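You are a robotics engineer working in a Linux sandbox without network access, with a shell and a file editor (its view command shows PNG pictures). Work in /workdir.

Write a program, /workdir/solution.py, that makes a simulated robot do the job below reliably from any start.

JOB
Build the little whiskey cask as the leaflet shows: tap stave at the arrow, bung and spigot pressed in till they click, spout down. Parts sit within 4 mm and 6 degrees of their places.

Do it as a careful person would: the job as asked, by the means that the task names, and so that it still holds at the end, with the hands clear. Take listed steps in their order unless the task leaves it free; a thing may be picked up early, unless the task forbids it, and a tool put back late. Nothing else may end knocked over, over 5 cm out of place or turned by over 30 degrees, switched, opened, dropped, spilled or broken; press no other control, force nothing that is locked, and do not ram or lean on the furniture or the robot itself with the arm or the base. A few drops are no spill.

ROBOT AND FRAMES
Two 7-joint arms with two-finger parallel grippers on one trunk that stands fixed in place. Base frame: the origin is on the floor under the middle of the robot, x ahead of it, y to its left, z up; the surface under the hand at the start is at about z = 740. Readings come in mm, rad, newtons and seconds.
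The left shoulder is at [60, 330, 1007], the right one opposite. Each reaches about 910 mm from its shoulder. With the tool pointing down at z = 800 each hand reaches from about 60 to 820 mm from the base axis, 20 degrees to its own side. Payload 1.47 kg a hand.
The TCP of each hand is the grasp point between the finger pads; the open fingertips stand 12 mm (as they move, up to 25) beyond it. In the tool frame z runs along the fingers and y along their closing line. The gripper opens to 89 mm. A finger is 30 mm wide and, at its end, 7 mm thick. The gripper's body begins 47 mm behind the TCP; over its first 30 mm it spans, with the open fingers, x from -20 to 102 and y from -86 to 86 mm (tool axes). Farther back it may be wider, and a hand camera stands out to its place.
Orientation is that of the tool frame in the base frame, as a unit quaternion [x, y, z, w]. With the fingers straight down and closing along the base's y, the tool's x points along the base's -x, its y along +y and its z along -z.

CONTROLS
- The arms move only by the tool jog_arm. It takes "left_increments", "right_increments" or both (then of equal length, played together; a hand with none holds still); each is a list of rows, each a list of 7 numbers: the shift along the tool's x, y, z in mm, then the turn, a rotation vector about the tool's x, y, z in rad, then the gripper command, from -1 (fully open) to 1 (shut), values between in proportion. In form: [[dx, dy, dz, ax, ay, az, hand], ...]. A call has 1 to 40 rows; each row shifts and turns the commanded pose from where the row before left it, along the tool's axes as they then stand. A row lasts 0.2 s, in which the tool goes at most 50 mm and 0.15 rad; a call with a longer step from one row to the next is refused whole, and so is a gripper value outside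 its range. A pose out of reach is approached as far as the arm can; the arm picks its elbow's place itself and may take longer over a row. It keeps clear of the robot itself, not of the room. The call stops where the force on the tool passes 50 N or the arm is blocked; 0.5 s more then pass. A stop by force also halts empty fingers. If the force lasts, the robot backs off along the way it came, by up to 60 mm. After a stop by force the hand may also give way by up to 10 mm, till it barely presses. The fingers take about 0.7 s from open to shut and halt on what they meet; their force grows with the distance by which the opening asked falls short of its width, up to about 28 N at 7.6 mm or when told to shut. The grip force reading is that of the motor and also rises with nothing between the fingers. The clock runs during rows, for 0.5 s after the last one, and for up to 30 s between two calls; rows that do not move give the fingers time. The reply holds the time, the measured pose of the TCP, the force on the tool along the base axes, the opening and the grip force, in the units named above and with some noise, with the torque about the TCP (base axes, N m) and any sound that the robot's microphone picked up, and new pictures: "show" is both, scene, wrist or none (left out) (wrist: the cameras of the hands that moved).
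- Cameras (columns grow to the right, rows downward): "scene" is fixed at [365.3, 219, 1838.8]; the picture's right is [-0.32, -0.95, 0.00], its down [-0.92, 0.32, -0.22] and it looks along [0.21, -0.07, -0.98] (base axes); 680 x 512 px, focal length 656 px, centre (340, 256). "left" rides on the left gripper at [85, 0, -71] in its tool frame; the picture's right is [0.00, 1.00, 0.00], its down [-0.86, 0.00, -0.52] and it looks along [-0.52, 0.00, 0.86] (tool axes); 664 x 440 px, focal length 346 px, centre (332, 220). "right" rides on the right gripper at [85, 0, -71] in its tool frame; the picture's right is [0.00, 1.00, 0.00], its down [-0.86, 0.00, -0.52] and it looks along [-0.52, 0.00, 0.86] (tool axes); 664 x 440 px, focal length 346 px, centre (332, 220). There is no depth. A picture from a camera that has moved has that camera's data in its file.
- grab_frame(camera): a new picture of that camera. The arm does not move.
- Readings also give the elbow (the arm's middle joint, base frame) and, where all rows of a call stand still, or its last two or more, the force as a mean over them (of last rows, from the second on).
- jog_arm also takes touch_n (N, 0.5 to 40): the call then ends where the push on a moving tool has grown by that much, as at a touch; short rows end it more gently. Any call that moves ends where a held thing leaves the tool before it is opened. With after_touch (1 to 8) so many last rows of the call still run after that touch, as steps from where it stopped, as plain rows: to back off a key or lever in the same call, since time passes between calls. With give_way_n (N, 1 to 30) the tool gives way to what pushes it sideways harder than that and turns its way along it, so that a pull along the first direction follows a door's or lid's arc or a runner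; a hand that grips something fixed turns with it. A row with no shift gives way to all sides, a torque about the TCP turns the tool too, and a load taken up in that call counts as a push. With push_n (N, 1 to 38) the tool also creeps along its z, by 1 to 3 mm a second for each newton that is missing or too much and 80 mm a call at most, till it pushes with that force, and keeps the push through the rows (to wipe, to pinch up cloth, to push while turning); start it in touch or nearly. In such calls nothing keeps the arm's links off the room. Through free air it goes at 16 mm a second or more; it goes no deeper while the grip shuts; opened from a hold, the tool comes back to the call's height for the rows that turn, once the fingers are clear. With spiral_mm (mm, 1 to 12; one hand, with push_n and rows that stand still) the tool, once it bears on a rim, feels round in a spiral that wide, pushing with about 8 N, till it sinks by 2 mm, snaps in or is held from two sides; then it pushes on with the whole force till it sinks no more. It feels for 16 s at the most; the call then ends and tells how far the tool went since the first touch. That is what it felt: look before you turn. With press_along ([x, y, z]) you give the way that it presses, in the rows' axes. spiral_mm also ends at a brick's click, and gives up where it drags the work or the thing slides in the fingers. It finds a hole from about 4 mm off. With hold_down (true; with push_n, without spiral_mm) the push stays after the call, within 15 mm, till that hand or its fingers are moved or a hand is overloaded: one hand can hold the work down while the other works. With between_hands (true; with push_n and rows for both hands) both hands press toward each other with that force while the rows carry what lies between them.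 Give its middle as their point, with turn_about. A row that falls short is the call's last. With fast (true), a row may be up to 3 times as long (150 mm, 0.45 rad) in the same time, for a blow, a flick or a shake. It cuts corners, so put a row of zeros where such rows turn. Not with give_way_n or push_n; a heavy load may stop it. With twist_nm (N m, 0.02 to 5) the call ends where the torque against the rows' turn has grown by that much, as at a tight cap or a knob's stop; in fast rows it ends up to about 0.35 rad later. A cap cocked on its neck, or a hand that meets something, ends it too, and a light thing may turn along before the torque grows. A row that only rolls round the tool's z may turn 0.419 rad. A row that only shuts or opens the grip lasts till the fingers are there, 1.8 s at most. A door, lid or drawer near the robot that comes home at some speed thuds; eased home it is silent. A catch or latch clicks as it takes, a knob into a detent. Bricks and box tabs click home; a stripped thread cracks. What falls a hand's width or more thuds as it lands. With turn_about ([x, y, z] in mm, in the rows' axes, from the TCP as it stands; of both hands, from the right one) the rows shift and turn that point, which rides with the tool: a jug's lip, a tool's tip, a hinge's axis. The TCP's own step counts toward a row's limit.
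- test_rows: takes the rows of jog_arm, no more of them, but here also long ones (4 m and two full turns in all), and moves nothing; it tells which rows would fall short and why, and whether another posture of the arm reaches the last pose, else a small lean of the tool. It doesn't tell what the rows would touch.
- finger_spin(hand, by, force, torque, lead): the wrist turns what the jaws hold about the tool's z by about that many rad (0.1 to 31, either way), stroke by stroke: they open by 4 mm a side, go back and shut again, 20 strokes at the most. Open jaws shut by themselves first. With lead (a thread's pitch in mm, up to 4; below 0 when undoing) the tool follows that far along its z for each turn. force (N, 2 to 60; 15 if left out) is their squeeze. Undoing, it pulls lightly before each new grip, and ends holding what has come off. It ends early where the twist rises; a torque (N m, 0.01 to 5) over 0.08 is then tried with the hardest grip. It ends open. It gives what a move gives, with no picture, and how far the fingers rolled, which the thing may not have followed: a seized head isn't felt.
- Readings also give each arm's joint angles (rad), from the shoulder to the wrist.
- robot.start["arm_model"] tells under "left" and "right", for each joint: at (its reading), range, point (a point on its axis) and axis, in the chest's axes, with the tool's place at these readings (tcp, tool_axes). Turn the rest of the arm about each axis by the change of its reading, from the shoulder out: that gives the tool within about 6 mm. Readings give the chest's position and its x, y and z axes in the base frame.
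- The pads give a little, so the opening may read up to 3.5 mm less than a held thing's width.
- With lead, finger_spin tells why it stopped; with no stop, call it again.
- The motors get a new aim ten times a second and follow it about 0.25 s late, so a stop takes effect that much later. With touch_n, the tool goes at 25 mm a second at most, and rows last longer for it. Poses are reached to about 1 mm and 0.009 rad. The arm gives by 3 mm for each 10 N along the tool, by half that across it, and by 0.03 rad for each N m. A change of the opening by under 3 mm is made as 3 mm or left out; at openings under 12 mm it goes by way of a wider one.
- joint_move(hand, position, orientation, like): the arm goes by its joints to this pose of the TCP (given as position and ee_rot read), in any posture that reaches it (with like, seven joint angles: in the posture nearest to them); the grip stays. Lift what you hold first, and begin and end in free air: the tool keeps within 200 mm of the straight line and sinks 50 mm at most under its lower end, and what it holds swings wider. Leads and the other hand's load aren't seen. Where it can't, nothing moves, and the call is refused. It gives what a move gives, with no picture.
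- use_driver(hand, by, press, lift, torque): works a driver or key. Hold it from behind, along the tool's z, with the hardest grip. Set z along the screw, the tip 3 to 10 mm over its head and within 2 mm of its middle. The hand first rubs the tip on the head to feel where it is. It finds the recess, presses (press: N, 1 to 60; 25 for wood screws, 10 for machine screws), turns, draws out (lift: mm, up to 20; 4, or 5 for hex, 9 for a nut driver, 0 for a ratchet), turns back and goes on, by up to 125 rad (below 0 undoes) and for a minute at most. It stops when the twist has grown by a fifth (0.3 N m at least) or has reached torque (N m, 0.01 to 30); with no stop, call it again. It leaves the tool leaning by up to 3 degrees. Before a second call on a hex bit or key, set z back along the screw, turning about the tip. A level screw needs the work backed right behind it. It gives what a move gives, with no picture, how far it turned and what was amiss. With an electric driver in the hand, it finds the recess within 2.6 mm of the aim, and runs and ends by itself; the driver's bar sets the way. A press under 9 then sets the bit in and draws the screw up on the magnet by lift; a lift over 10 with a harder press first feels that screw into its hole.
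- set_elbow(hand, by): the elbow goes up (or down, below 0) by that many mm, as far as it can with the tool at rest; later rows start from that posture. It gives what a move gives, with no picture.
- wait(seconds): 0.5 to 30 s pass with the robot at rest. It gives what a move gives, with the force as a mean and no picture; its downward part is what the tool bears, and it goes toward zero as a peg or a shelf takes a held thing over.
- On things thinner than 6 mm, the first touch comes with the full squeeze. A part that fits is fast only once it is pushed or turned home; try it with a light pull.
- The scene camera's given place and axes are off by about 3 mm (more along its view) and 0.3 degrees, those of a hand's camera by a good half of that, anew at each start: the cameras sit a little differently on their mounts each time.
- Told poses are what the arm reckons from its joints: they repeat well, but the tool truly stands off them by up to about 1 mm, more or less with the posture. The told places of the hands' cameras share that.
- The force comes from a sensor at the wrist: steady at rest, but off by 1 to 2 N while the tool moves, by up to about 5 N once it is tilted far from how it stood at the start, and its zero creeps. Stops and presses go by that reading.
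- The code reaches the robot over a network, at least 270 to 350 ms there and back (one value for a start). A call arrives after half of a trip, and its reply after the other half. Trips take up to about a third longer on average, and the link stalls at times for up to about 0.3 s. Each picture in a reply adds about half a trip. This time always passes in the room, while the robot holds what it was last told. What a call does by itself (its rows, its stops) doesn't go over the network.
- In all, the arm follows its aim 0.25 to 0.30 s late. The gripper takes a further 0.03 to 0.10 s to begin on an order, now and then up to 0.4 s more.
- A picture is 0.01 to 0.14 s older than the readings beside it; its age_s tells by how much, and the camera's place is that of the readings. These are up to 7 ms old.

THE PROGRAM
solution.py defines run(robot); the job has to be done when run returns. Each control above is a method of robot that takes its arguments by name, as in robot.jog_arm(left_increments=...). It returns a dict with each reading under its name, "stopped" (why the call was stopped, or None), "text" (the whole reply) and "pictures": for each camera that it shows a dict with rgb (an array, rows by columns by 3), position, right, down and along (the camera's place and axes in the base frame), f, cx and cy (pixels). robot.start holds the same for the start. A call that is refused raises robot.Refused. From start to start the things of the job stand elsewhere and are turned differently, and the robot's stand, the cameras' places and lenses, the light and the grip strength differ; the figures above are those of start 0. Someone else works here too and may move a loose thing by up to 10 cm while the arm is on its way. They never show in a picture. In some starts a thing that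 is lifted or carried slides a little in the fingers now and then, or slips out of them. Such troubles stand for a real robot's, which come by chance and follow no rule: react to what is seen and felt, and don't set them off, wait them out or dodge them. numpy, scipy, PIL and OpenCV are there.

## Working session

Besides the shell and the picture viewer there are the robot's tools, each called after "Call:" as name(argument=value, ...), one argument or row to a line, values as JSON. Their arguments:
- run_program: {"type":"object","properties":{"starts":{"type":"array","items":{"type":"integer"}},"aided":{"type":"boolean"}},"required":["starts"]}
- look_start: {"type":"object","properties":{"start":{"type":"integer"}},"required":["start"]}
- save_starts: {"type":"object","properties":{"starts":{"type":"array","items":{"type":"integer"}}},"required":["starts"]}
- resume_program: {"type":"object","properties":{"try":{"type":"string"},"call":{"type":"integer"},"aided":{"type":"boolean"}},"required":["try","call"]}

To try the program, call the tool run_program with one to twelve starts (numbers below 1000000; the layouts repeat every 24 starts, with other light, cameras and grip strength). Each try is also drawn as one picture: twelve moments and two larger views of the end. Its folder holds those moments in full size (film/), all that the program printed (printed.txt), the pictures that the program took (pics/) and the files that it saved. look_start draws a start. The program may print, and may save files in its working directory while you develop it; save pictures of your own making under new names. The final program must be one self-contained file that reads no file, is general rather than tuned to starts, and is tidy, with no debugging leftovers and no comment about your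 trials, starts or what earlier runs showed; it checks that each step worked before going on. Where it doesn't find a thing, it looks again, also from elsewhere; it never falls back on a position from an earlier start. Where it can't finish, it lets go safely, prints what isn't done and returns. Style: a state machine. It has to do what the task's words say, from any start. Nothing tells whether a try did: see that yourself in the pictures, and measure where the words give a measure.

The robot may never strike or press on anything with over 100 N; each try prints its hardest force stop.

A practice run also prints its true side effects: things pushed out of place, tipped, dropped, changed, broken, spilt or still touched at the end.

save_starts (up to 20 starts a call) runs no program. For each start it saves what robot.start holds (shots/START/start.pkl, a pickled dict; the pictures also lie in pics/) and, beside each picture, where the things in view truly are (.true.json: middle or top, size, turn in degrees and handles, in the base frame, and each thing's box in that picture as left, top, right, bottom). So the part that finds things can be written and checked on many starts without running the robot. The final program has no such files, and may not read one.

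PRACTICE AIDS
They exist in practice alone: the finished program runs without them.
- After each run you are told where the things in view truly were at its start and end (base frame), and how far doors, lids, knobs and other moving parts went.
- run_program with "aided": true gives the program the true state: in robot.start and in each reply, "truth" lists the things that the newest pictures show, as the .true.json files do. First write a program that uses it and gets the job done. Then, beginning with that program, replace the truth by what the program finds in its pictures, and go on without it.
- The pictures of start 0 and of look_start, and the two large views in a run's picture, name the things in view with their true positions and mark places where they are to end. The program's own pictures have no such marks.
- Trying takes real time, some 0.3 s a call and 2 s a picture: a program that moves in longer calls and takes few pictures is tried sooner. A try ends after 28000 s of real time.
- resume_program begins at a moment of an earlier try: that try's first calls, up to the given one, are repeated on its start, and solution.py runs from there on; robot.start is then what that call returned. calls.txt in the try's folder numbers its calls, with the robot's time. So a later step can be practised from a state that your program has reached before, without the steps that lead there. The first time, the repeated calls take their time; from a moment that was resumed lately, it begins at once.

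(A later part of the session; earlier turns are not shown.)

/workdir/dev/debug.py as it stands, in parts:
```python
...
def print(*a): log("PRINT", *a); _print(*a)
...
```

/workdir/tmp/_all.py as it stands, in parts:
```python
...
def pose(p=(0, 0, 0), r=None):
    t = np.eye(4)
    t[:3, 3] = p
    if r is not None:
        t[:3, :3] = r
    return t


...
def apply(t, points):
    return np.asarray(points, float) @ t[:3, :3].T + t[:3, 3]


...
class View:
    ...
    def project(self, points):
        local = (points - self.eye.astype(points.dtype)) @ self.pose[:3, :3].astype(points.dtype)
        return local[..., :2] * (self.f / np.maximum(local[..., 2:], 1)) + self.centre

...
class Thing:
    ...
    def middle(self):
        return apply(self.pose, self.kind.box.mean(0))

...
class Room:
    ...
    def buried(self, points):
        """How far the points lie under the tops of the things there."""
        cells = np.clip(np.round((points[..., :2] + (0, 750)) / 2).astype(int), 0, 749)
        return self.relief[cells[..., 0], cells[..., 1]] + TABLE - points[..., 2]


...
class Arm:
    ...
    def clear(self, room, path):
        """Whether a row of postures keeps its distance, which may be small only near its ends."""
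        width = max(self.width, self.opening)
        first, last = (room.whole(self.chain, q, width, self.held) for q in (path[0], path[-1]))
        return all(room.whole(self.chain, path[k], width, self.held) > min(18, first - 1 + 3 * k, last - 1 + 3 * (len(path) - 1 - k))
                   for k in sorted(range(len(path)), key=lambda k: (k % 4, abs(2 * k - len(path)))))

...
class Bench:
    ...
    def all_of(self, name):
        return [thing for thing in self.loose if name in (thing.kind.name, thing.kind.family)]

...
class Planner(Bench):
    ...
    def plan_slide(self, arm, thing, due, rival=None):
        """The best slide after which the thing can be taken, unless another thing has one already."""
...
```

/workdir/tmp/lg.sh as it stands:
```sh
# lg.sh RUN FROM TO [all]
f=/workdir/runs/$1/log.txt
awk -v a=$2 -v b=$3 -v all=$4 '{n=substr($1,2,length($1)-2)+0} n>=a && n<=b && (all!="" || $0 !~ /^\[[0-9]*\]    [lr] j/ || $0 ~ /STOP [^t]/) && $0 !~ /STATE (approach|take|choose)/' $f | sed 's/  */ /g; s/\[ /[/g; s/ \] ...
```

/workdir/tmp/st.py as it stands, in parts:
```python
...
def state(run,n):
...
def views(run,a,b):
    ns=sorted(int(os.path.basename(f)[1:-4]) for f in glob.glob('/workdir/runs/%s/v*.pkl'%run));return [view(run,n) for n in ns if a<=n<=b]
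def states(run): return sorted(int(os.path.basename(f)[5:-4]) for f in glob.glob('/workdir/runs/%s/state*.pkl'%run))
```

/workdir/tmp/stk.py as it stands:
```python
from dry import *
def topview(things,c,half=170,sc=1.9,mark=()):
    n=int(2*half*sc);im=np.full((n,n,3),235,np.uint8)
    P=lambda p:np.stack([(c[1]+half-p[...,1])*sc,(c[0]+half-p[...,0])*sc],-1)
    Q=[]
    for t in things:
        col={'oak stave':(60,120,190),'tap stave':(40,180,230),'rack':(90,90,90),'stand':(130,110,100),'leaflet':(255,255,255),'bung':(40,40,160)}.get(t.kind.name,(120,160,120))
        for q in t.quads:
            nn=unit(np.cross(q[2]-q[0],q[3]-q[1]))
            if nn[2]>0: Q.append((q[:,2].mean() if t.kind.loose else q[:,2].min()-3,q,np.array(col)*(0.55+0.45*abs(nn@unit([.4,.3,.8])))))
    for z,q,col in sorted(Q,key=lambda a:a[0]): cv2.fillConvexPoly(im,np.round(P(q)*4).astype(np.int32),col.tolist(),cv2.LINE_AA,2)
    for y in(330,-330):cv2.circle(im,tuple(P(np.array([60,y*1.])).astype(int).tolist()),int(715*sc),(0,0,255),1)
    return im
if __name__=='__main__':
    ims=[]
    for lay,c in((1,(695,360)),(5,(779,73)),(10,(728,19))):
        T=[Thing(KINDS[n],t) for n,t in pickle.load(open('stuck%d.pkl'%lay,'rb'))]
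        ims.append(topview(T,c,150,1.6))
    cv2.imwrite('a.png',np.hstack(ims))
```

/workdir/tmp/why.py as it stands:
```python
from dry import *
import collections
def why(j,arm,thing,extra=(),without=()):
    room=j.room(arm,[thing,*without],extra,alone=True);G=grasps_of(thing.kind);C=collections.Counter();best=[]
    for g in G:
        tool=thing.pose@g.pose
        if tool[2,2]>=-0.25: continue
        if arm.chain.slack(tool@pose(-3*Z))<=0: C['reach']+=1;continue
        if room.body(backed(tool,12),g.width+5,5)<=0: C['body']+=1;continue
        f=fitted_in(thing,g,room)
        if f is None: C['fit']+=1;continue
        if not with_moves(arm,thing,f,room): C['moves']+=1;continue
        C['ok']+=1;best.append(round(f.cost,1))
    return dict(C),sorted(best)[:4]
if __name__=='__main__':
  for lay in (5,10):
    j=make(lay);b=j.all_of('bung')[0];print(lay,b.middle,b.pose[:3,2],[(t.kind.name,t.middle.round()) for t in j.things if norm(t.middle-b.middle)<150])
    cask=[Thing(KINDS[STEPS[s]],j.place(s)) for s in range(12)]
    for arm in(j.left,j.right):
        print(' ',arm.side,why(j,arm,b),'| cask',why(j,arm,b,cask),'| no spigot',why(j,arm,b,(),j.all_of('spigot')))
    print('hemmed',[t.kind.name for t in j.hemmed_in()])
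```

```bash
cd /workdir; cat src/60_grasp.py
```

```text
# ---------------------------------------------------------------- ways to take hold of a thing

TIP_GAP = 1.2
FAIR = 20.0  # grasps that cost more are a last resort
RUN_UP = 6.0  # between the fingertips and a thing that they are to push
SPAN = 62.0  # between two fingertips that press on a thing to slide it


class Grasp:
    """A way to hold a thing: the tool's pose in the thing's frame, the width it closes to, and what speaks against it.

    From a final grasp the thing can go into its place; from any other it has to be set down and taken anew.
    """

    def __init__(self, t, width, cost, final):
        self.pose, self.width, self.cost, self.final = t, width, cost, final
        self.opening = self.posture = self.above = self.poses = None


class Slide:
    """A way to slide a lying thing to a goal pose: pushed from behind, or pressed under two fingertips."""

    def __init__(self, shift, goal, cost, posture, above, poses, opening, pushed):
        self.shift, self.goal, self.cost, self.posture, self.above = shift, goal, cost, posture, above
        self.poses, self.opening, self.pushed = poses, opening, pushed


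def pinch(point, across, way, width, cost=0.0, final=False):
    """The two grasps that close along across and reach along way with their fingertips to the point."""
    for sign in (1, -1):
        t = pose(point, frame(way, np.cross(sign * np.asarray(across, float), way)))
        yield Grasp(backed(t, fingertip(width)), width, cost, final)


def leaning(corner, ahead, lean, width, cost, final):
    """Grasps from above that lean in a level direction, given by the fingertips' lower corner."""
    edge = np.cos(lean) * ahead + np.sin(lean) * Z
    return pinch(corner + 15.6 * edge * (1 if lean >= 0 else -1), np.cross(Z, ahead), np.sin(lean) * ahead - np.cos(lean) * Z,
                 width, cost, final)


def spun(grasps, count):
    return [Grasp(turn(2, 2 * np.pi * k / count) @ g.pose, g.width, g.cost, g.final) for g in grasps for k in range(count)]


def stave_grasps(aside):
    """By the faces of its top, so far aside of its middle, to set it in; by its edges or faces to move it."""
    grasps = [g for depth in (27, 21) for g in pinch((aside, -2.7, 62.5 - depth), Y, -Z, 11.6, (27 - depth) / 8, True)]
    for lean in rad([10, 30, 45, 60, 75, 90, 110, 130, 150]):
        for face, height in itertools.product((1, -1), (-44, -30, -18, -10, -3, 4, 11, 18, 25, 32, 40)):
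            way = face * np.sin(lean) * Y - np.cos(lean) * Z
            cost = 1.5 + abs(height) / 80 + 0.8 * np.sin(lean) ** 4
            grasps += pinch((0, 2, height) + way * (12 / max(np.sin(lean), 0.5)), X, way, 44.0 - abs(height) / 14, cost)
    for lean, height in itertools.product(rad([-130, -80, -50, -25, 0, 25, 50, 80, 130]), (46, 16, -3, -40)):
        way = np.sin(lean) * X - np.cos(lean) * Z
        grasps += pinch((0, -2, height) + way * 10, Y, way, 15.0 - abs(height) / 14, 1.8)
    return grasps


def hoop_grasps(radius):
    """By the wall."""
    return spun([g for lean in rad([0, -8, 8, -15, 15]) for g in
                 leaning(np.array([radius - 2.2, 15.6 * np.cos(lean) * (-1 if lean >= 0 else 1), 2.6 - 5 * abs(lean)]),
                         Y, lean, 4.4, 8 * abs(lean), True)], 16)


def head_grasps():
    """By the knob; or, to turn it over, by the plug on its underside."""
    grasps = [g for lean in rad([0, 12, 24, 36, 48]) for g in
              leaning(np.array([0, -max(2.3, 15.6 - 26 * lean), 15.6]), Y, lean, 31.8, 1.5 * lean, True)]
    for lean in rad([38, 50, 62]):
        grasps += [Grasp(turn(0, np.pi) @ g.pose, g.width, g.cost, False) for g in leaning(-6.7 * Z, Y, lean, 81.5, 2, False)]
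    return spun(grasps, 12)


def bung_grasps():
    """By the cap, the fingers clear of the shank, to set it in; else across its middle or by its ends."""
    grasps = []
    for lean in rad([0, 15, 30, 45, 60, 75]):
        grasps += leaning(np.array([0, -max(4, 15.6 - 22 * lean), 1.5 - 6 * lean]), Y, lean, 23.4, 1.2 * lean, True)
    for lean in rad([45, 70, 90, 110, 135, 160, 180]):
        way = np.sin(lean) * Y - np.cos(lean) * Z
        grasps += pinch(6.5 * Z + 9 * way, X, way, 23.4, 1.5)
    for aside in (-10, 10):
        grasps += pinch((0, 9, 6.5 + aside), X, Y, 23.4, 2)
    for aside in (0, -8, 8, -13, 13):
        grasps += pinch((aside, 8, 0.5), Z, Y, 29, 1.8 + abs(aside) / 10)
    return spun(grasps, 24)


def spigot_grasps():
    """By the sides of its body, clear of the shank, to set it in; else by its sides or its ends."""
    grasps = []
    for lean, back in itertools.product(rad([0, 8, 16, 24, 32]), (0, 6, 12)):
        corner = np.array([-3 - back - 31.2 * np.cos(lean), 0, -6.4])
        grasps += leaning(corner, X, lean, 15.6, back / 10 + lean, True)
    for lean in rad(np.arange(0, 360, 22.5)):
        ways = np.sin(lean) * X - np.cos(lean) * Z, np.sin(lean) * Y - np.cos(lean) * Z
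        grasps += pinch(-13.5 * X + 6 * ways[0], Y, ways[0], 15.6, 1.5)
        grasps += pinch(-4.8 * X + 6 * ways[1], X, ways[1], 44.4, 2.5)
    return grasps


@functools.cache
def grasps_of(kind, aside=0.0):
    makers = {"stave": lambda: stave_grasps(aside), "hoop": lambda: hoop_grasps(kind.box[1, 0]),
              "head": head_grasps, "bung": bung_grasps, "spigot": spigot_grasps}
    return makers[kind.family]()


def squared(kind, t):
    """A tool's pose in a round thing's frame, spun so that it closes along the thing's x."""
    return turn(2, -bearing(t[:3, 1])) @ t if kind.round else t


def bite(kind, grasp):
    """The grasp centred on what lies between its pads, with the poorness of that hold added to its cost; or None."""
    points, tip = apply(inv(grasp.pose), kind.skin), fingertip(grasp.width)
    points = points[(np.abs(points[:, 0]) < 16.5) & (np.abs(points[:, 1]) < grasp.width / 2 + 7)
                    & (points[:, 2] < tip + 0.7) & (points[:, 2] > tip - 39)]
    sure = points[(np.abs(points[:, 0]) < 14.5) & (points[:, 2] < tip - 2.2)]
    if len(sure) < 10:
        return None
    low, high = sure[:, 1].min(), sure[:, 1].max()
    give = 1.5 if kind.family == "hoop" else 0.45
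    patches = [sure[np.abs(sure[:, 1] - side) < give][:, ::2] for side in (low, high)]
    spread = min(norm(np.ptp(patch, axis=0)) for patch in patches)
    depth = min(tip - patch[:, 1].min() for patch in patches)
    askew = norm(np.maximum(0, np.maximum(patches[0].min(0) - patches[1].max(0), patches[1].min(0) - patches[0].max(0))))
    snag = np.ptp(points[:, 1]) - (high - low)  # by how much wider it is just at the pads' edges
    if snag > 3 or askew > 2 or not -7 < high - low - grasp.width < 3:
        return None
    cost = grasp.cost + 6 / (spread + 2) + 0.2 * max(0, 7 - depth) + max(0, snag - give)
    cost += FAIR * (kind.family == "stave" and grasp.width > 30 and high - low < grasp.width - 4)  # only on the slopes of its edges
    return Grasp(grasp.pose @ pose(Y * (low + high) / 2), high - low, cost, grasp.final)


def fitted_in(thing, grasp, room):
    """The grasp drawn back as far as the fingers need, with the widest opening that has room; or None."""
    best, steepness = None, max(0.4, -(thing.pose @ grasp.pose)[2, 2])
    for play in (16, 9, 5):
        g, opening = grasp.pose, min(WIDE, grasp.width + play)
        for _ in range(5):
            gap = room.fingers(thing.pose @ g, opening, grasp.width - 2)
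            if gap > TIP_GAP - 0.1:
                break
            g = backed(g, max((TIP_GAP - gap) / steepness, 1.5 * (gap < 0.5)))
        held = bite(thing.kind, Grasp(g, grasp.width, grasp.cost + 0.15 * grasp.final * apart(g, grasp.pose)[0], grasp.final))
        if held is None:
            continue
        tool, held.opening = thing.pose @ held.pose, min(WIDE, held.width + play)
        beside = min(room.fingers(backed(tool, by), held.opening) for by in (3, 20, 45))
        if room.fingers(tool, held.opening, held.width - 2) > 0.6 and beside > 0.8:
            held.cost += 2.5 / min(beside, 3.5) + 4 / play
            if best is None or held.cost < best.cost:
                best = held
            if beside > 3:
                break
    return best


def way_out(thing, room, tool, width):
    """The first shift by which the thing comes free of its neighbours: upward, or else out from under them; or None."""
    near = apply(inv(thing.pose), room.patch(thing.middle, thing.kind.size / 2 + 50, fine=True).T)
    low, high = thing.kind.box + (2.0 if thing.kind.size < 100 else 4.0) * np.array([[1], [-1]])
    if thing.kind.family == "stave":
        high[1] = 0.5
    near = near[~((near > low) & (near < high)).all(1) & (norm(near) < thing.kind.size / 2 + 55)]

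    def passes(shifts):
        swept = near - (shifts @ thing.pose[:3, :3])[:, None]
        return ((swept > low) & (swept < high)).all(2).any(0).sum() < 3

    steps, ways = np.arange(3, 40, 3)[:, None], [Z, -tool[:3, 2], thing.pose[:3, 2] * np.sign(thing.pose[2, 2])]
    for way in ways[::-1] if thing.tilt < 0.3 else ways:
        if way[2] > 0.4 and passes(steps * way):
            return 25 * way
    for length, angle in itertools.product((24, 48), np.arange(8) * np.pi / 4):
        shift = length * heading(bearing(-thing.pose[:3, 0]) + angle) + Z
        if (passes(np.r_[steps / 39 * shift, shift + 2 * steps * Z])
                and all(room.fingers(t, width) > 0.5 for t in line(tool, shifted(tool, shift), 8))):
            return shift
    return None


def with_moves(arm, thing, grasp, room):
    """Adds the moves in and out to a fitted grasp; gives whether the arm can make them."""
    tool, kind = thing.pose @ grasp.pose, thing.kind
    gap = min(room.body(backed(tool, by), grasp.opening) for by in (0, 35, 70))
    own = min(box_distance(body_boxes(grasp.width), grasp.pose, kind.dots.T, 5) - 3,
              box_distance(finger_boxes(grasp.opening), grasp.pose, kind.skin.T, 2))
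    shift = way_out(thing, room, tool, grasp.width) if gap > 1.5 and own > 0.3 else None
    if shift is None:
        return False
    grasp.above, free = backed(tool, 75), shifted(tool, shift)
    inward = unit((arm.chain.shoulder - tool[:3, 3]) * (1, 1, 0))
    for rise, back in ((50, 0), (50, 15), (90, 0), (90, 30), (130, 0), (130, 40), (50, 0)):
        grasp.poses = [tool, free, shifted(free, rise * Z + back * inward)]
        if room.load(grasp.poses[2], Thing(kind, inv(grasp.pose))) > 20 and arm.chain.slack(grasp.poses[2]) > 8:
            break
    gap = min(gap, *(room.body(t, grasp.width) for t in line(tool, grasp.poses[2], 35)))
    grasp.posture, cost = arm.posture(room, grasp.above, grasp.poses) if gap > 1.5 else (None, np.inf)
    grasp.cost += cost + 4 / np.clip(gap, 1.5, 12) - 0.33
    return grasp.posture is not None


def best_grasp(arm, thing, grasps, room, finish, ceiling=np.inf):
    """The cheapest grasp that the arm can take, counting what finish says it costs to go on from it; or None."""
    tools = thing.pose @ np.array([grasp.pose for grasp in grasps])
    possible = (tools[:, 2, 2] < -0.25) & (arm.chain.slack(tools @ pose(-3 * Z)) > 0)
    queue = [(grasps[k].cost + 1.2 + arm.shuns(tools[k]), k, 0, grasps[k]) for k in np.flatnonzero(possible)]
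    heapq.heapify(queue)
    while queue and queue[0][0] < ceiling:
        _, k, stage, grasp = heapq.heappop(queue)
        if stage == 0:
            grasp = fitted_in(thing, grasp, room) if room.body(backed(tools[k], 12), grasp.width + 5, 5) > 0 else None
            if grasp is None:
                continue
            grasp.cost += arm.shuns(tools[k])
        elif stage == 1:
            if not with_moves(arm, thing, grasp, room):
                continue
        elif stage == 2:
            grasp.cost += finish(grasp)
        else:
            return grasp
        heapq.heappush(queue, (grasp.cost, k, stage + 1, grasp))
    return None


def propped_by(thing, others):
    """Whether the thing would stay as it is with only the bench and these others to rest on."""
    skin = thing.skin[::2]
    touching = skin[:, 2] < TABLE + 2.5
    for other in others:
        if norm(other.middle - thing.middle) < (other.kind.size + thing.kind.size) / 2:
            touching |= other.kind.tree.query(apply(inv(other.pose), skin), distance_upper_bound=2.8)[0] < 2.8
    toward = (skin[touching] - thing.middle)[:, :2] @ ring(1, 0, 12)[:, :2].T
    return touching.any() and toward.max(0).min() > -1.5


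# ---------------------------------------------------------------- sliding a thing to where it can be taken

def slid(thing, angle, shift, share=1.0):
    """The motion that turns a thing about its upright middle and shifts it."""
    return pose(thing.middle + share * shift) @ turn(2, share * angle) @ pose(-thing.middle)


def press_points(thing, shift):
    """Pairs of points on top of a lying thing for two fingertips, with a cost for each pair."""
    if thing.kind.family == "stave":
        across = unit(np.cross(thing.pose[:3, 2], Z))
        pairs = [(apply(thing.pose, np.outer((middle - SPAN / 2, middle + SPAN / 2), Z)) - 7 * across * (across @ unit(shift)),
                  abs(middle) / 25) for middle in (0, -22, 22)]
    else:
        radius = thing.kind.box[1, 0] - (1.2 if thing.kind.family == "hoop" else 10)
        pairs = [(thing.middle + radius * heading(angle + np.arcsin(SPAN / 2 / radius) * np.array([-1, 1])), 0)
                 for angle in np.arange(8) * np.pi / 4]
    skin = thing.skin
    for points, cost in pairs:
        points[:, 2] = [skin[norm((skin - point)[:, :2]) < 3, 2].max(initial=0) for point in points]
        if abs(points[0, 2] - points[1, 2]) < 0.4 * SPAN and points[:, 2].min() > TABLE:
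            yield points, cost


def drag_moves(arm, thing, angle, shift, room):
    """The handiest Slide that turns and shifts the thing so under two fingertips, or None."""
    count = int(max(norm(shift) / 3, abs(angle) / 0.055)) + 1
    motions = np.array([slid(thing, angle, shift, k / count) for k in range(count + 1)])
    options, best = [], None
    for (a, b), cost in press_points(thing, shift):
        along = unit(b - a)
        aside = unit(np.cross(along, Z))
        for lean, sign in itertools.product(rad([-52, -36, -20, 20, 36, 52]), (1, -1)):
            way = np.sin(lean) * aside + np.cos(lean) * np.cross(along, aside)
            r = frame(way, np.cross(sign * along, way))
            tool = pose((a + b) / 2, r) @ pose((15.5 * np.sign(r[2, 0]), 0, -fingertip(SPAN - 7)))
            options.append((cost + abs(abs(lean) - 0.5) + arm.shuns(tool), motions @ tool))
    for cost, poses in sorted(options, key=lambda option: option[0]):
        if (best is None or cost < best.cost) and arm.chain.slack(poses).min() > 4:
            some = list(poses[np.unique(np.linspace(0, count, 5).astype(int))])
            above, away = (shifted(backed(t, 45), 35 * Z) for t in (poses[0], poses[-1]))
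            if all(room.fingers(t, SPAN - 7) > 2 and room.body(t, SPAN - 7) > 6 for t in [above, *some, away]):
                q, extra = arm.posture(room, above, some + [away])
                if q is not None and (best is None or cost + extra < best.cost):
                    best = Slide(shift, motions[-1] @ thing.pose, cost + extra, q, above, [*poses, away], SPAN - 7, False)
    return best if best and best.cost < 6 else None


@functools.cache
def finger_ends(opening):
    points = surface_points(box_quads(finger_boxes(opening)), 2.0)
    return points[points[:, 2] > fingertip(opening) - 32]


def push_poses(thing, shift, room):
    """Tool poses with the fingertips RUN_UP behind the end or edge of a thing, with their cost and opening."""
    way, under = unit(shift), thing.middle * (1, 1, 0)
    axes = np.c_[way, np.cross(Z, way), Z]
    skin = (thing.skin - under) @ axes
    back = skin[skin[:, 0] < skin[:, 0].min() + 3]
    leans = rad([0, -18, 18, -34, 34, -48, 48])
    stances = [(lean, turn(1, lean), opening) for lean in leans for opening in ((45.0,) if np.ptp(skin[:, 1]) > 80 else (0.0, 14.0))]
    stances += [(lean, turn(0, lean) @ turn(2, np.pi / 2), 0.0) for lean in leans]
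    for (lean, stance, opening), half in itertools.product(stances, QUARTERS[::2]):
        r = (stance @ turn(0, np.pi) @ half)[:3, :3]
        tips = finger_ends(opening) @ r.T
        for floor in (TABLE, TABLE + 6):
            height = floor + 2.2 - tips[:, 2].min()
            level = tips[(tips[:, 2] + height > back[:, 2].min() - 3) & (tips[:, 2] + height < back[:, 2].max() + 1)]
            front = level[level[:, 0] > level[:, 0].max(initial=-np.inf) - 2]
            if len(front) and np.ptp(front[:, 1]) > 9:
                place = (back[:, 0].min() - RUN_UP - front[:, 0].max(), -(front[:, 1].min() + front[:, 1].max()) / 2, height)
                tool = pose(under + axes @ place, axes @ r)
                if all(room.fingers(t, opening) > 1.5 for t in [tool, *line(tool, shifted(tool, shift + RUN_UP * way), 15)]):
                    yield abs(lean) + 20 / np.ptp(front[:, 1]), tool, opening
                    break


def push_moves(arm, thing, shift, room):
    """The handiest Slide that pushes a thing so far along or across itself, or None."""
    best = None
    for cost, start, opening in sorted(push_poses(thing, shift, room), key=lambda option: option[0]):
        cost, end = cost + arm.shuns(start), shifted(start, shift + RUN_UP * unit(shift))
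        above, away = (shifted(backed(t, 25), 45 * Z) for t in (start, shifted(end, -RUN_UP * unit(shift))))
        poses = [start, end, away]
        if (best is None or cost < best.cost) and arm.chain.slack(np.array([above, *poses])).min() > 4:
            own = min(box_distance(finger_boxes(opening), inv(thing.pose) @ t, thing.kind.skin.T, 3) for t in line(above, start, 8))
            if own > 1 and all(room.body(t, opening) > 6 for t in [above, *line(start, end, 30), *poses]):
                q, extra = arm.posture(room, above, poses)
                if q is not None and (best is None or cost + extra < best.cost):
                    best = Slide(shift, shifted(thing.pose, shift), cost + extra, q, above, poses, opening, True)
    return best if best and best.cost < 8 else None


def best_slide(arm, thing, grasps, room, plan):
    """A slide after which plan finds a grasp; failing that, one that brings the thing nearer; or None."""
    stave, small, options = thing.kind.family == "stave", thing.kind.size < 100, []
    dots = apply(thing.pose, thing.kind.dots * (0.85 if stave else 1, 1, 1))  # a stave's edges may brush past things
    sunk = np.maximum(room.buried(dots), 0)
    tips = np.array([apply(g.pose, grid((-12, 12), (-g.width / 2 - 8, g.width / 2 + 8), [fingertip(g.width) - 7])) for g in grasps])
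    held, costs = np.array([g.pose for g in grasps]), np.array([g.cost for g in grasps])
    # Pressed fingertips draw a thing only over the bare bench, and turn it for certain only where it rocks under both.
    on_bench = room.buried(thing.middle * (1, 1, 0) + (TABLE + 3) * Z) < 0
    turning = 1 if stave and thing.pose[2, 1] < 0 else 5
    ways = ring(1, 0, 12) @ about(2, bearing(thing.pose[:3, 0 if thing.kind.family == "spigot" else 2])).T
    moves = [(0, length * way, True) for length in (14, 35, 70, 110) for way in ways[::3] if stave or small]
    moves += [(angle, shift, False) for angle in rad([0, -30, 30, -55, 55] if stave else [0]) if on_bench and not small
              for shift in [np.zeros(3)] + [length * way for length in (14, 35, 70, 110) for way in ways]]
    for angle, shift, pushed in moves:
        path = [apply(slid(thing, angle, shift, share), dots) for share in np.linspace(0.1, 1, 10)]
        buried = room.buried(np.array(path))
        if (angle or shift.any()) and ((buried > np.maximum(2.5, sunk.max() + 1)).sum(1) <= 2).all():
            goal = slid(thing, angle, shift) @ thing.pose
            tools = goal @ held
            fine = (arm.chain.slack(tools) > 12) & (tools[:, 2, 2] < -0.55) & (room.buried(apply(goal, tips)).max(1) < 0)
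            nearer = norm((thing.middle - arm.chain.shoulder)[:2]) - norm((thing.middle + shift - arm.chain.shoulder)[:2])
            cost = costs[fine].min() + 6 / np.sqrt(fine.sum()) if fine.any() else 20 - nearer / 10
            options.append((cost + turning * abs(angle) + norm(shift) / 70 + 2 * (not pushed), angle, shift, pushed, nearer))
    fallback, tries = None, 0
    for _, angle, shift, pushed, nearer in sorted(options, key=lambda option: option[0])[:70]:
        slide = push_moves(arm, thing, shift, room) if pushed else drag_moves(arm, thing, angle, shift, room)
        if slide is not None:
            if tries < 12 and plan(Thing(thing.kind, slide.goal)) is not None:
                return slide
            tries += 1
            fallback = slide if fallback is None and (nearer > 25 or not on_bench and norm(shift) > 50) else fallback
            if tries >= 12 and fallback is not None:
                break
    return fallback
```

```bash
cd /workdir/tmp; cat > t2.py <<'P'
from st import *
from stk import topview
ims=[]
for run,c in (('024_start363',(730,320)),('024_start378',(830,400)),('024_start383',(760,380))):
    n=states(run)[-3];j,st=state(run,n)
    print(run,n,st,[(t.middle.round().tolist(),t.pose[:3,2].round(2).tolist(),t.pose[2,1].round(2),round(t.score,2)) for t in j.all_of('stave')],'strays',len(j.strays),'leaflet',j.fixed['leaflet'].pose[:3,3].round())
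    ims.append(topview(j.things,c,160,1.5))
cv2.imwrite('a.png',np.hstack(ims))
P
python3 t2.py
```

```text
024_start363 798 survey [([771.0, 314.0, 749.0], [-0.05, -1.0, 0.02], np.float64(-1.0), np.float64(0.65))] strays 0 leaflet [915.  73. 740.]
024_start378 665 survey [([856.0, 397.0, 751.0], [0.08, 0.99, 0.11], np.float64(-0.98), np.float64(0.64)), ([925.0, 448.0, 750.0], [1.0, -0.09, -0.02], np.float64(1.0), np.float64(0.6))] strays 0 leaflet [959. 110. 740.]
024_start383 665 survey [([767.0, 401.0, 750.0], [0.1, -0.99, -0.14], np.float64(-0.98), np.float64(0.56)), ([826.0, 375.0, 750.0], [0.99, -0.08, -0.15], np.float64(-0.99), np.float64(0.59))] strays 0 leaflet [912. 180. 740.]
```

View /workdir/tmp/a.png

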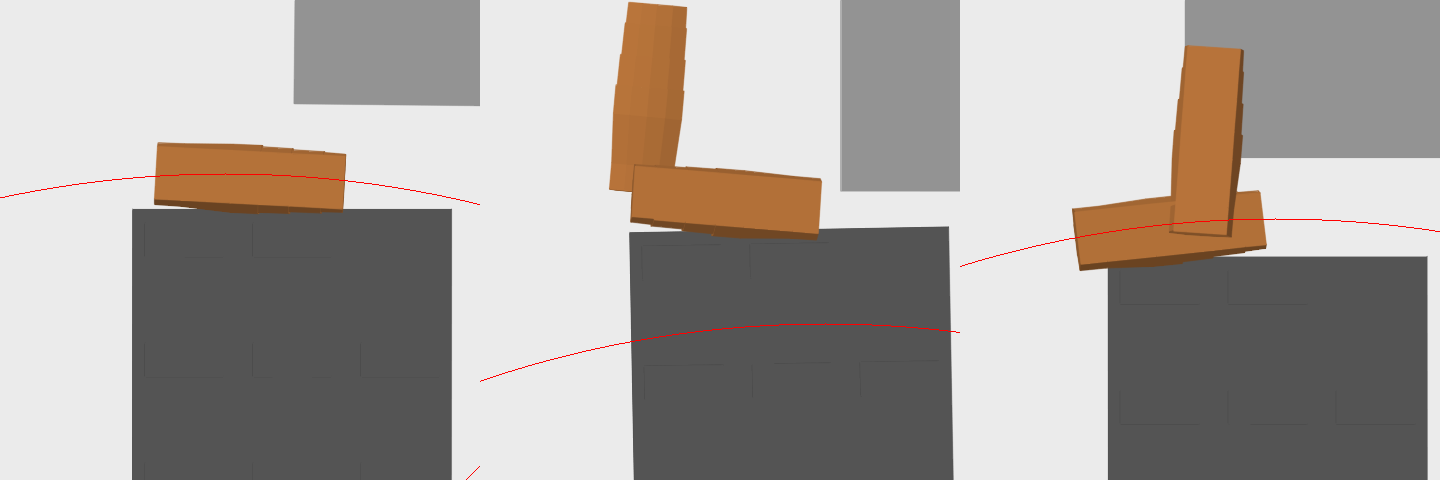

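```bash
cd /workdir/tmp; cat > t3.py <<'P'
from st import *
from why import why
import _all,collections
C=collections.Counter()
def spy(name):
    old=getattr(_all,name)
    def f(arm,thing,*a):
        r=old(arm,thing,*a);C[name,bool(r)]+=1
        if r: L.append((name[:4],round(np.degrees(a[0])) if name[0]=='d' else 0,r.shift[:2].round().tolist()))
        return r
    setattr(_all,name,f)
spy('push_moves');spy('drag_moves')
for run in ('024_start363','024_start378','024_start383'):
    n=states(run)[-3];j,st=state(run,n)
    for t in j.all_of('stave'):
        C.clear();L=[];t0=time.time();s=j.plan_slide(j.left,t,True)
        room=j.room(j.left,[t],alone=True)
        print(run[-3:],t.middle.round(),why(j,j.left,t),dict(C),L[:14],s and s.shift,'sunk %.1f'%room.buried(apply(t.pose,t.kind.dots*(.85,1,1))).max(),'%.0fs'%(time.time()-t0))
P
python3 t3.py; cd ..; sed -n 72,97p src/10_shapes.py; W=130 bash tmp/lg.sh 024_start378 444 458 all | cut -c1-110; W=130 bash tmp/lg.sh 024_start383 284 299 all | cut -c1-110
```

```text
363 [771. 314. 749.] ({'reach': 176}, []) {('push_moves', True): 8, ('drag_moves', True): 50, ('push_moves', False): 2} [('push', 0, [-1.0, -14.0]), ('push', 0, [1.0, 14.0]), ('push', 0, [-2.0, -35.0]), ('push', 0, [2.0, 35.0]), ('push', 0, [-4.0, -70.0]), ('drag', 0, [-8.0, -12.0]), ('drag', 0, [-6.0, 12.0]), ('push', 0, [4.0, 70.0]), ('push', 0, [-6.0, -110.0]), ('drag', 0, [-1.0, -14.0]), ('drag', 0, [1.0, 14.0]), ('drag', 0, [-2.0, -35.0]), ('drag', 0, [2.0, 35.0]), ('push', 0, [6.0, 110.0])] None sunk -0.1 6s
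378 [856. 397. 751.] ({'reach': 198}, []) {('push_moves', False): 4, ('push_moves', True): 1, ('drag_moves', True): 16, ('drag_moves', False): 5} [('push', 0, [1.0, 14.0]), ('drag', 0, [-6.0, 13.0]), ('drag', 0, [-1.0, -14.0]), ('drag', 0, [-3.0, -35.0]), ('drag', 0, [-6.0, -70.0]), ('drag', 0, [1.0, 14.0]), ('drag', 0, [8.0, 12.0]), ('drag', 30, [6.0, -13.0]), ('drag', 0, [12.0, -8.0]), ('drag', 0, [13.0, 6.0]), ('drag', 0, [14.0, -1.0]), ('drag', 30, [12.0, -8.0]), ('drag', 30, [13.0, 6.0]), ('drag', 30, [14.0, -1.0])] None sunk -0.2 2s
378 [925. 448. 750.] ({'reach': 160, 'body': 12, 'fit': 3, 'moves': 1}, []) {('drag_moves', False): 61, ('push_moves', False): 8, ('push_moves', True): 1} [('push', 0, [1.0, 14.0])] None sunk 23.5 1s
383 [767. 401. 750.] ({'reach': 176}, []) {('push_moves', False): 2, ('drag_moves', False): 68} [] None sunk 27.3 2s
383 [826. 375. 750.] ({'reach': 120, 'fit': 11, 'body': 33, 'moves': 12}, []) {('push_moves', False): 12} [] None sunk 123.2 3s
def socket(x, y):
    return np.array(block((x - 11, x + 11), (y - 26, y + 26), (6, 21)) + block((x - 7.3, x + 7.3), (y - 22.3, y + 22.3), (21, 6)))


def hoop_rings(radius, sides=40):
    return lathe([(radius, 0), (radius, 12.6), (radius - 2.5, 12.6), (radius - 2.5, 0), (radius, 0)], sides)


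def ring(radius, height, count):
    return heading(np.arange(count) * 2 * np.pi / count) * radius + Z * height


APOTHEM = 42.0
GROOVE_FLOOR, RIM = 24.0, 42.0
BOSS = pose((0, 11.5, -19.3), frame(Y, Z))  # the face of the tap stave's boss, z pointing out of it
STAVE = Shape(stave_rings(), spacing=4)
TAP_STAVE = Shape(stave_rings(), apply(BOSS, lathe([(11, -5), (11, 0), (6.8, 0), (4.9, -2)], 16)), spacing=4)

# The stand about the middle of its ring, x toward the arrow.
STAND = Shape(block((-69, 94), (-69, 69), (0, 11)),
              lathe([(59.7, 11), (59.7, 41.4), (57.3, 41.4), (55.3, 39.4), (55.3, GROOVE_FLOOR)], 40),
              lathe([(45.9, GROOVE_FLOOR), (45.9, 41.6)], 8))
SOCKETS = [(x, y) for x in (-80, 0, 80) for y in (-72, 0, 72) if (x, y) != (80, -72)]
RACK = Shape(block((-100, 100), (-106, 106), (0, 6)), *(socket(x, y) for x, y in SOCKETS), spacing=7)
HOLDER = Shape(block((-29.5, 29.5), (-49.5, 49.5), (0, 5)), lathe([(13.9, 5), (13.9, 22), (8.5, 22), (8.5, 5)], 20) - 28 * Y,
               block((-21, 7.5), (15.5, 19.3), (5, 27)), block((-21, 7.5), (30.4, 34.2), (5, 27)), spacing=4)
[445] l join 0 [803. 433.5 859.4] w 89.0 F [0. 0.1 -0.2] t 789.7
[446] refit oak stave True 0.71 [852.8 430.1 759.] tilt 95.1 [0.2 -0.2 -0.3 -0.7 0.4 -0.1] ERR [-1.2 -0.9 -1.]
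[446] STATE slide built 6 real 1087
[446] TAKE left oak stave [853. 430. 759.] tilt 95 cost 2.1 SLIDE drag [6. -69.8 0. -0. -0. -30.]
[447] l jog_ 1 [803.2 434.5 859.6] w 54.7 F [0.1 -0.1 -0.4] t 793.1
[448] l jog_ 1 [803.1 434.8 859.5] w 54.7 F [0. 0.1 -0.5] t 794.2
[449] l jog_ 5 [835. 417. 805.1] w 54.7 F [-0.3 0.2 -0.3] t 796.2
[450] l jog_ 11 T [835.2 416.5 795.6] w 54.7 F [0.1 0.2 0.] t 799.1 STOP touch
[450] feel left 6.2
[451] l jog_ 24 [837.3 359.6 781.8] w 55.0 F [0.2 3.3 4.2] t 804.9
[452] l jog_ 7 [818.4 388.2 840.1] w 54.7 F [0.1 0.1 -0.7] t 807.2
[453] l jog_ 1 [818.9 390.6 843.3] w 54.7 F [-0.3 0. -0.3] t 808.4
[455] l join 0 [804.1 330.7 874.] w 54.7 F [-0.6 0.1 -0.4] t 811.1
[456] l jog_ 1 [804.3 331.7 873.6] w 89.0 F [-0.5 0.2 -0.5] t 812.6
[457] refit oak stave False 0.71 [858.7 360.3 759.] tilt 95.1 [0. 0. 0. 0. 0. 0.] ERR [1.7 -36.7 9.]
[457] PRINT slide: the oak stave didn't slide as it should
[457] STATE recover built 6 real 1110
[457] STATE survey built 6 real 1110
[458] l join 0 [419.5 429.9 1029.6] w 89.0 F [-0.7 0. -0.5] t 816.6
[285] l join 0 [762.2 412.1 863.8] w 89.0 F [0.3 -1. -0.1] t 569.9
[286] refit oak stave True 0.63 [767.9 398.6 749.8] tilt 97.8 [0.3 -1.2 0.2 0.2 0.8 0.1] ERR [-1.1 -1.4 -0.2]
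[286] recheck oak stave True [807. 358. 754.] [0.1 -0.4 0.8 -0. 0.8 -0.2]
[286] STATE slide built 1 real 982
[286] TAKE left oak stave [768. 399. 750.] tilt 98 cost 1.0 SLIDE drag [-37.8 58.9 0. -0. -0. 30.]
[287] l jog_ 1 [762.5 411.3 863.7] w 54.7 F [0.3 -0.8 0.2] t 601.9
[288] l jog_ 1 [762.5 411.3 863.7] w 54.7 F [0.4 -0.8 0.1] t 603.0
[289] l jog_ 5 [777.9 417.7 796.5] w 54.7 F [0.3 -0.8 0.5] t 604.9
[290] l jog_ 1 [777.5 417.6 796.2] w 54.7 F [0.3 -1. 0.3] t 605.9
[291] l jog_ 1 [777.5 417.7 796.1] w 54.7 F [0.1 -1. 0.5] t 607.0
[292] l jog_ 11 T [778. 417.4 785.9] w 54.7 F [0.1 -1. 0.4] t 609.6 STOP touch
[292] feel left 6.0
[293] l jog_ 24 [728.9 479.3 783.1] w 54.7 F [0.2 -1.6 2.] t 615.2
[294] l jog_ 7 [718.4 464.9 859.2] w 54.7 F [0.2 -0.3 -0.6] t 617.6
[296] l join 0 [675.8 487.3 864.4] w 54.7 F [0.3 -0.7 0.4] t 620.4
[297] l jog_ 1 [675.9 486.8 864.5] w 89.0 F [0.1 -1.1 0.] t 621.9
[298] refit oak stave False 0.63 [730. 457.5 749.8] tilt 97.8 [0. 0. 0. 0. 0. 0.] ERR [-38. 55.5 -0.2]
[298] PRINT slide: the oak stave didn't slide as it should
[298] STATE recover built 1 real 1020
[298] STATE survey built 1 real 1020
[299] l join 0 [420.2 430.2 1030.1] w 89.0 F [0.8 -0.7 0.] t 625.8
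```

```bash
cd /workdir/tmp; cat > t4.py <<'P'
from st import *
rows=[]
for run,ns,c in (('024_start383',(285,286),(790,380,750)),('024_start378',(444,446),(880,430,750))):
    V=views(run,ns[0]-3,ns[1])[-2:];row=[]
    for v in V:
        im=cv2.resize((255*(v.rgb[...,::-1]/255.)**.7).astype(np.uint8),None,fx=1.6,fy=1.6,interpolation=cv2.INTER_CUBIC)
        u=np.clip(v.project(np.array(c,float))*1.6-(330,230),0,np.array(im.shape[1::-1])-(660,460)).astype(int);row.append(im[u[1]:u[1]+460,u[0]:u[0]+660])
    rows.append(np.hstack(row))
cv2.imwrite('a.png',np.vstack(rows))
P
SEE=1 python3 t4.py; cd ..; grep -h -A14 "SLIDE" runs/02[0-4]_*/log.txt | grep "SLIDE\|refit" | sed 's/  */ /g; s/\[ /[/g' | awk '/SLIDE/{if(s)print s; s=$0; sub(/.*TAKE /,"",s); n=0} /refit/{ if(n++==0){e=$0; sub(/.*refit [a-z ]*/,"",e); s=s" => "substr(e,1,5); e=$0; sub(/.*tilt [0-9.]*/,"",e); s=s e}} END{print s}' | cut -c1-190
```

```text
left oak stave [796. 258. 766.] tilt 88 cost 0.5 SLIDE [-50.8 -48.2 0. 0. 0. 0. ] => False [0. 0. 0. 0. 0. 0.] ERR [-36.5 -10.4 -6. ]
left oak stave [782. 220. 750.] tilt 91 cost 0.3 SLIDE [4.1 13.4 0. -0. 0. 30. ] => False [0. 0. 0. 0. 0. 0.] ERR [0.4 6.2 0.4]
left oak stave [785. 226. 750.] tilt 90 cost 0.5 SLIDE [2.8 13.7 0. 0. -0. 30. ] => False [0. 0. 0. -0. -0. 0.] ERR [-5.5 1.3 0.7]
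left oak stave [792. 237. 749.] tilt 90 cost 0.3 SLIDE [5.6 69.8 0. -0. 0. -30. ] => False [0. 0. 0. 0. 0. -0.] ERR [5.7 0.3 0.6]
left oak stave [492. 308. 755.] tilt 90 cost 0.2 SLIDE [34.7 -104.4 0. 0. 0. 0. ] => False [0. 0. 0. 0. 0. -0.] ERR [35.9 -105.2 -8.9]
left oak stave [490. 307. 755.] tilt 90 cost 0.2 SLIDE [40. -102.5 0. 0. 0. 0. ] => False [0. 0. 0. -0. 0. -0.] ERR [39.5 -104.9 -9.1]
left oak stave [489. 307. 754.] tilt 90 cost 0.5 SLIDE [-44.9 100.4 0. 0. 0. 0. ] => False [0. 0. 0. 0. -0. -0.] ERR [-46.8 101.4 -11.1]
left oak stave [488. 307. 754.] tilt 90 cost 0.5 SLIDE [40.4 -102.3 0. 0. 0. 0. ] => False [0. 0. 0. -0. -0. -0.] ERR [39.4 -104.2 -9.5]
left oak stave [488. 306. 754.] tilt 90 cost 0.6 SLIDE [44.7 -100.5 0. 0. 0. 0. ] => False [0. 0. 0. -0. 0. 0.] ERR [43.5 -99.9 -9.7]
left oak stave [647. 251. 754.] tilt 89 cost 0.3 SLIDE [1.1 110. 0. 0. 0. 0. ] => False [0. 0. 0. 0. 0. 0.] ERR [-41.3 86.2 -7.8]
right copper hoop [740. -100. 747.] tilt 0 cost 0.2 SLIDE [-7.6 -11.8 0. 0. 0. 0. ] => True  [-0.1 8.9 1.8 -0. 0.1 12.3] ERR [-0.1 -0.4 0.7]
left oak stave [380. 139. 750.] tilt 91 cost 1.0 SLIDE [0. -14. 0. 0. 0. 0.] => True  [-0.9 0.1 0.2 -0.2 0.1 -0.8] ERR [-0.4 -0.5 1.7]
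left oak stave [379. 125. 749.] tilt 90 cost 0.7 SLIDE [-14. 0.2 0. 0. 0. 0. ] => True  [0.3 0.2 1.2 -0.3 0.1 -0.4] ERR [-0. 0.8 1.5]
left oak stave [612. 240. 754.] tilt 90 cost 0.3 SLIDE [-7.5 11.8 0. 0. 0. 0. ] => True  [2.9 -5.8 -1. 0.3 -11.4 0.1] ERR [-0.8 -0.2 -0.7]
left oak stave [608. 246. 755.] tilt 90 cost 0.4 SLIDE [-4.7 109.9 0. 0. 0. 0. ] => False [0. 0. 0. 0. 0. 0.] ERR [-46.2 71.5 -5.1]
left oak stave [608. 247. 753.] tilt 90 cost 0.5 SLIDE [6.7 12.3 0. 0. 0. 0. ] => True  [-4.8 -12.4 0.3 -0.8 11.7 0.2] ERR [-1.2 -0.3 -0.3]
left oak stave [610. 247. 754.] tilt 90 cost 0.7 SLIDE [-2.8 110. 0. 0. 0. 0. ] => False [0. 0. 0. 0. 0. 0.] ERR [-42.4 73.6 -5.2]
left oak stave [611. 247. 755.] tilt 90 cost 1.1 SLIDE [-4.9 109.9 0. 0. 0. 0. ] => False [0. 0. 0. 0. 0. 0.] ERR [-43.8 72.7 -5.4]
left oak stave [611. 247. 753.] tilt 90 cost 1.1 SLIDE [-4.9 69.8 0. 0. 0. 0. ] => False [0. 0. 0. 0. 0. 0.] ERR [-44.8 30. -1.4]
left oak stave [617. 249. 755.] tilt 90 cost 1.3 SLIDE [-2.9 110. 0. 0. 0. 0. ] => False [0. 0. 0. 0. 0. 0.] ERR [-37.3 74. -4.1]
left oak stave [618. 249. 754.] tilt 90 cost 1.3 SLIDE [-3.2 110. 0. 0. 0. 0. ] => False [0. 0. 0. 0. 0. 0.] ERR [-37.2 73.6 -6.2]
left oak stave [618. 249. 754.] tilt 90 cost 1.6 SLIDE [-3. 110. 0. 0. 0. 0.] => False [0. 0. 0. 0. 0. 0.] ERR [-36.2 73.1 -6.5]
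left oak stave [618. 250. 755.] tilt 91 cost 2.2 SLIDE [-16.6 -30.8 0. 0. 0. 0. ] => False [0. 0. 0. 0. 0. 0.] ERR [-12.4 -21.4 0.2]
left oak stave [898. 414. 749.] tilt 90 cost 1.7 SLIDE drag [-33.8 -9.2 0. 0. 0. 0. ] => True  [3. -0.2 -0. 1.3 -5.1 0.2] ERR [-1.6 -0.5 0.5]
left oak stave [806. 397. 749.] tilt 90 cost 0.5 SLIDE drag [-64.8 -26.6 0. 0. 0. 0. ] => True  [-1.4 2.6 0.1 2.3 10. 0.6] ERR [-1.3 -0.9 0.7]
left oak stave [867. 405. 749.] tilt 90 cost 1.7 SLIDE drag [-106.2 -28.7 0. 0. 0. 0. ] => True  [-0.6 0.1 -0. -0.3 0.5 0.1] ERR [-1.4 0.2 0.6]
left oak stave [613. 239. 753.] tilt 90 cost 2.3 SLIDE push [-4.1 109.9 0. 0. 0. 0. ] => False [0. 0. 0. 0. 0. 0.] ERR [-6.6 6.7 -0.6]
left oak stave [776. 349. 749.] tilt 90 cost 0.2 SLIDE drag [1.1 -70. 0. -0. 0. -30. ] => True  [-0. 3.4 -0. 2.5 4.1 3.5] ERR [-0.9 1.4 0.5]
left oak stave [840. 317. 749.] tilt 90 cost 0.8 SLIDE drag [-52.1 -46.7 0. 0. 0. 0. ] => True  [3.5 5. -0. 0.9 0.7 -0.5] ERR [-0.8 -1.8 0.5]
left oak stave [493. 312. 756.] tilt 90 cost 1.2 SLIDE push [34.7 -104.4 0. 0. 0. 0. ] => True  [2.6 1.3 -1.3 8.2 1.7 3.3] ERR [0.8 1.3 1.6]
left oak stave [625. 300. 754.] tilt 90 cost 2.0 SLIDE push [4.7 69.8 0. 0. 0. 0. ] => True  [-4.2 -3. -2.6 11.1 -1.7 -176.2] ERR [-1.9 -0.9 -2.5]
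left oak stave [796. 398. 749.] tilt 89 cost 0.3 SLIDE drag [-49.3 49.7 0. 0. 0. 0. ] => True  [0.9 -2.1 -0.1 -0.4 3.8 0.1] ERR [0.3 0.2 0.5]
left oak stave [692. 330. 754.] tilt 91 cost 0.9 SLIDE push [1.6 70. 0. 0. 0. 0. ] => True  [-0.1 3.8 -1.4 -10.8 11.4 -1.3] ERR [0.1 1.5 0.6]
left oak stave [839. 530. 749.] tilt 90 cost 0.9 SLIDE drag [-109.6 -8.9 0. 0. 0. 0. ] => True  [0.4 0.8 -0. -0.8 -0.2 0. ] ERR [-1.1 -0.1 0.6]
left oak stave [853. 430. 759.] tilt 95 cost 2.1 SLIDE drag [6. -69.8 0. -0. -0. -30. ] => False [0. 0. 0. 0. 0. 0.] ERR [1.7 -36.7 9. ]
left oak stave [768. 399. 750.] tilt 98 cost 1.0 SLIDE drag [-37.8 58.9 0. -0. -0. 30. ] => False [0. 0. 0. 0. 0. 0.] ERR [-38. 55.5 -0.2]
```

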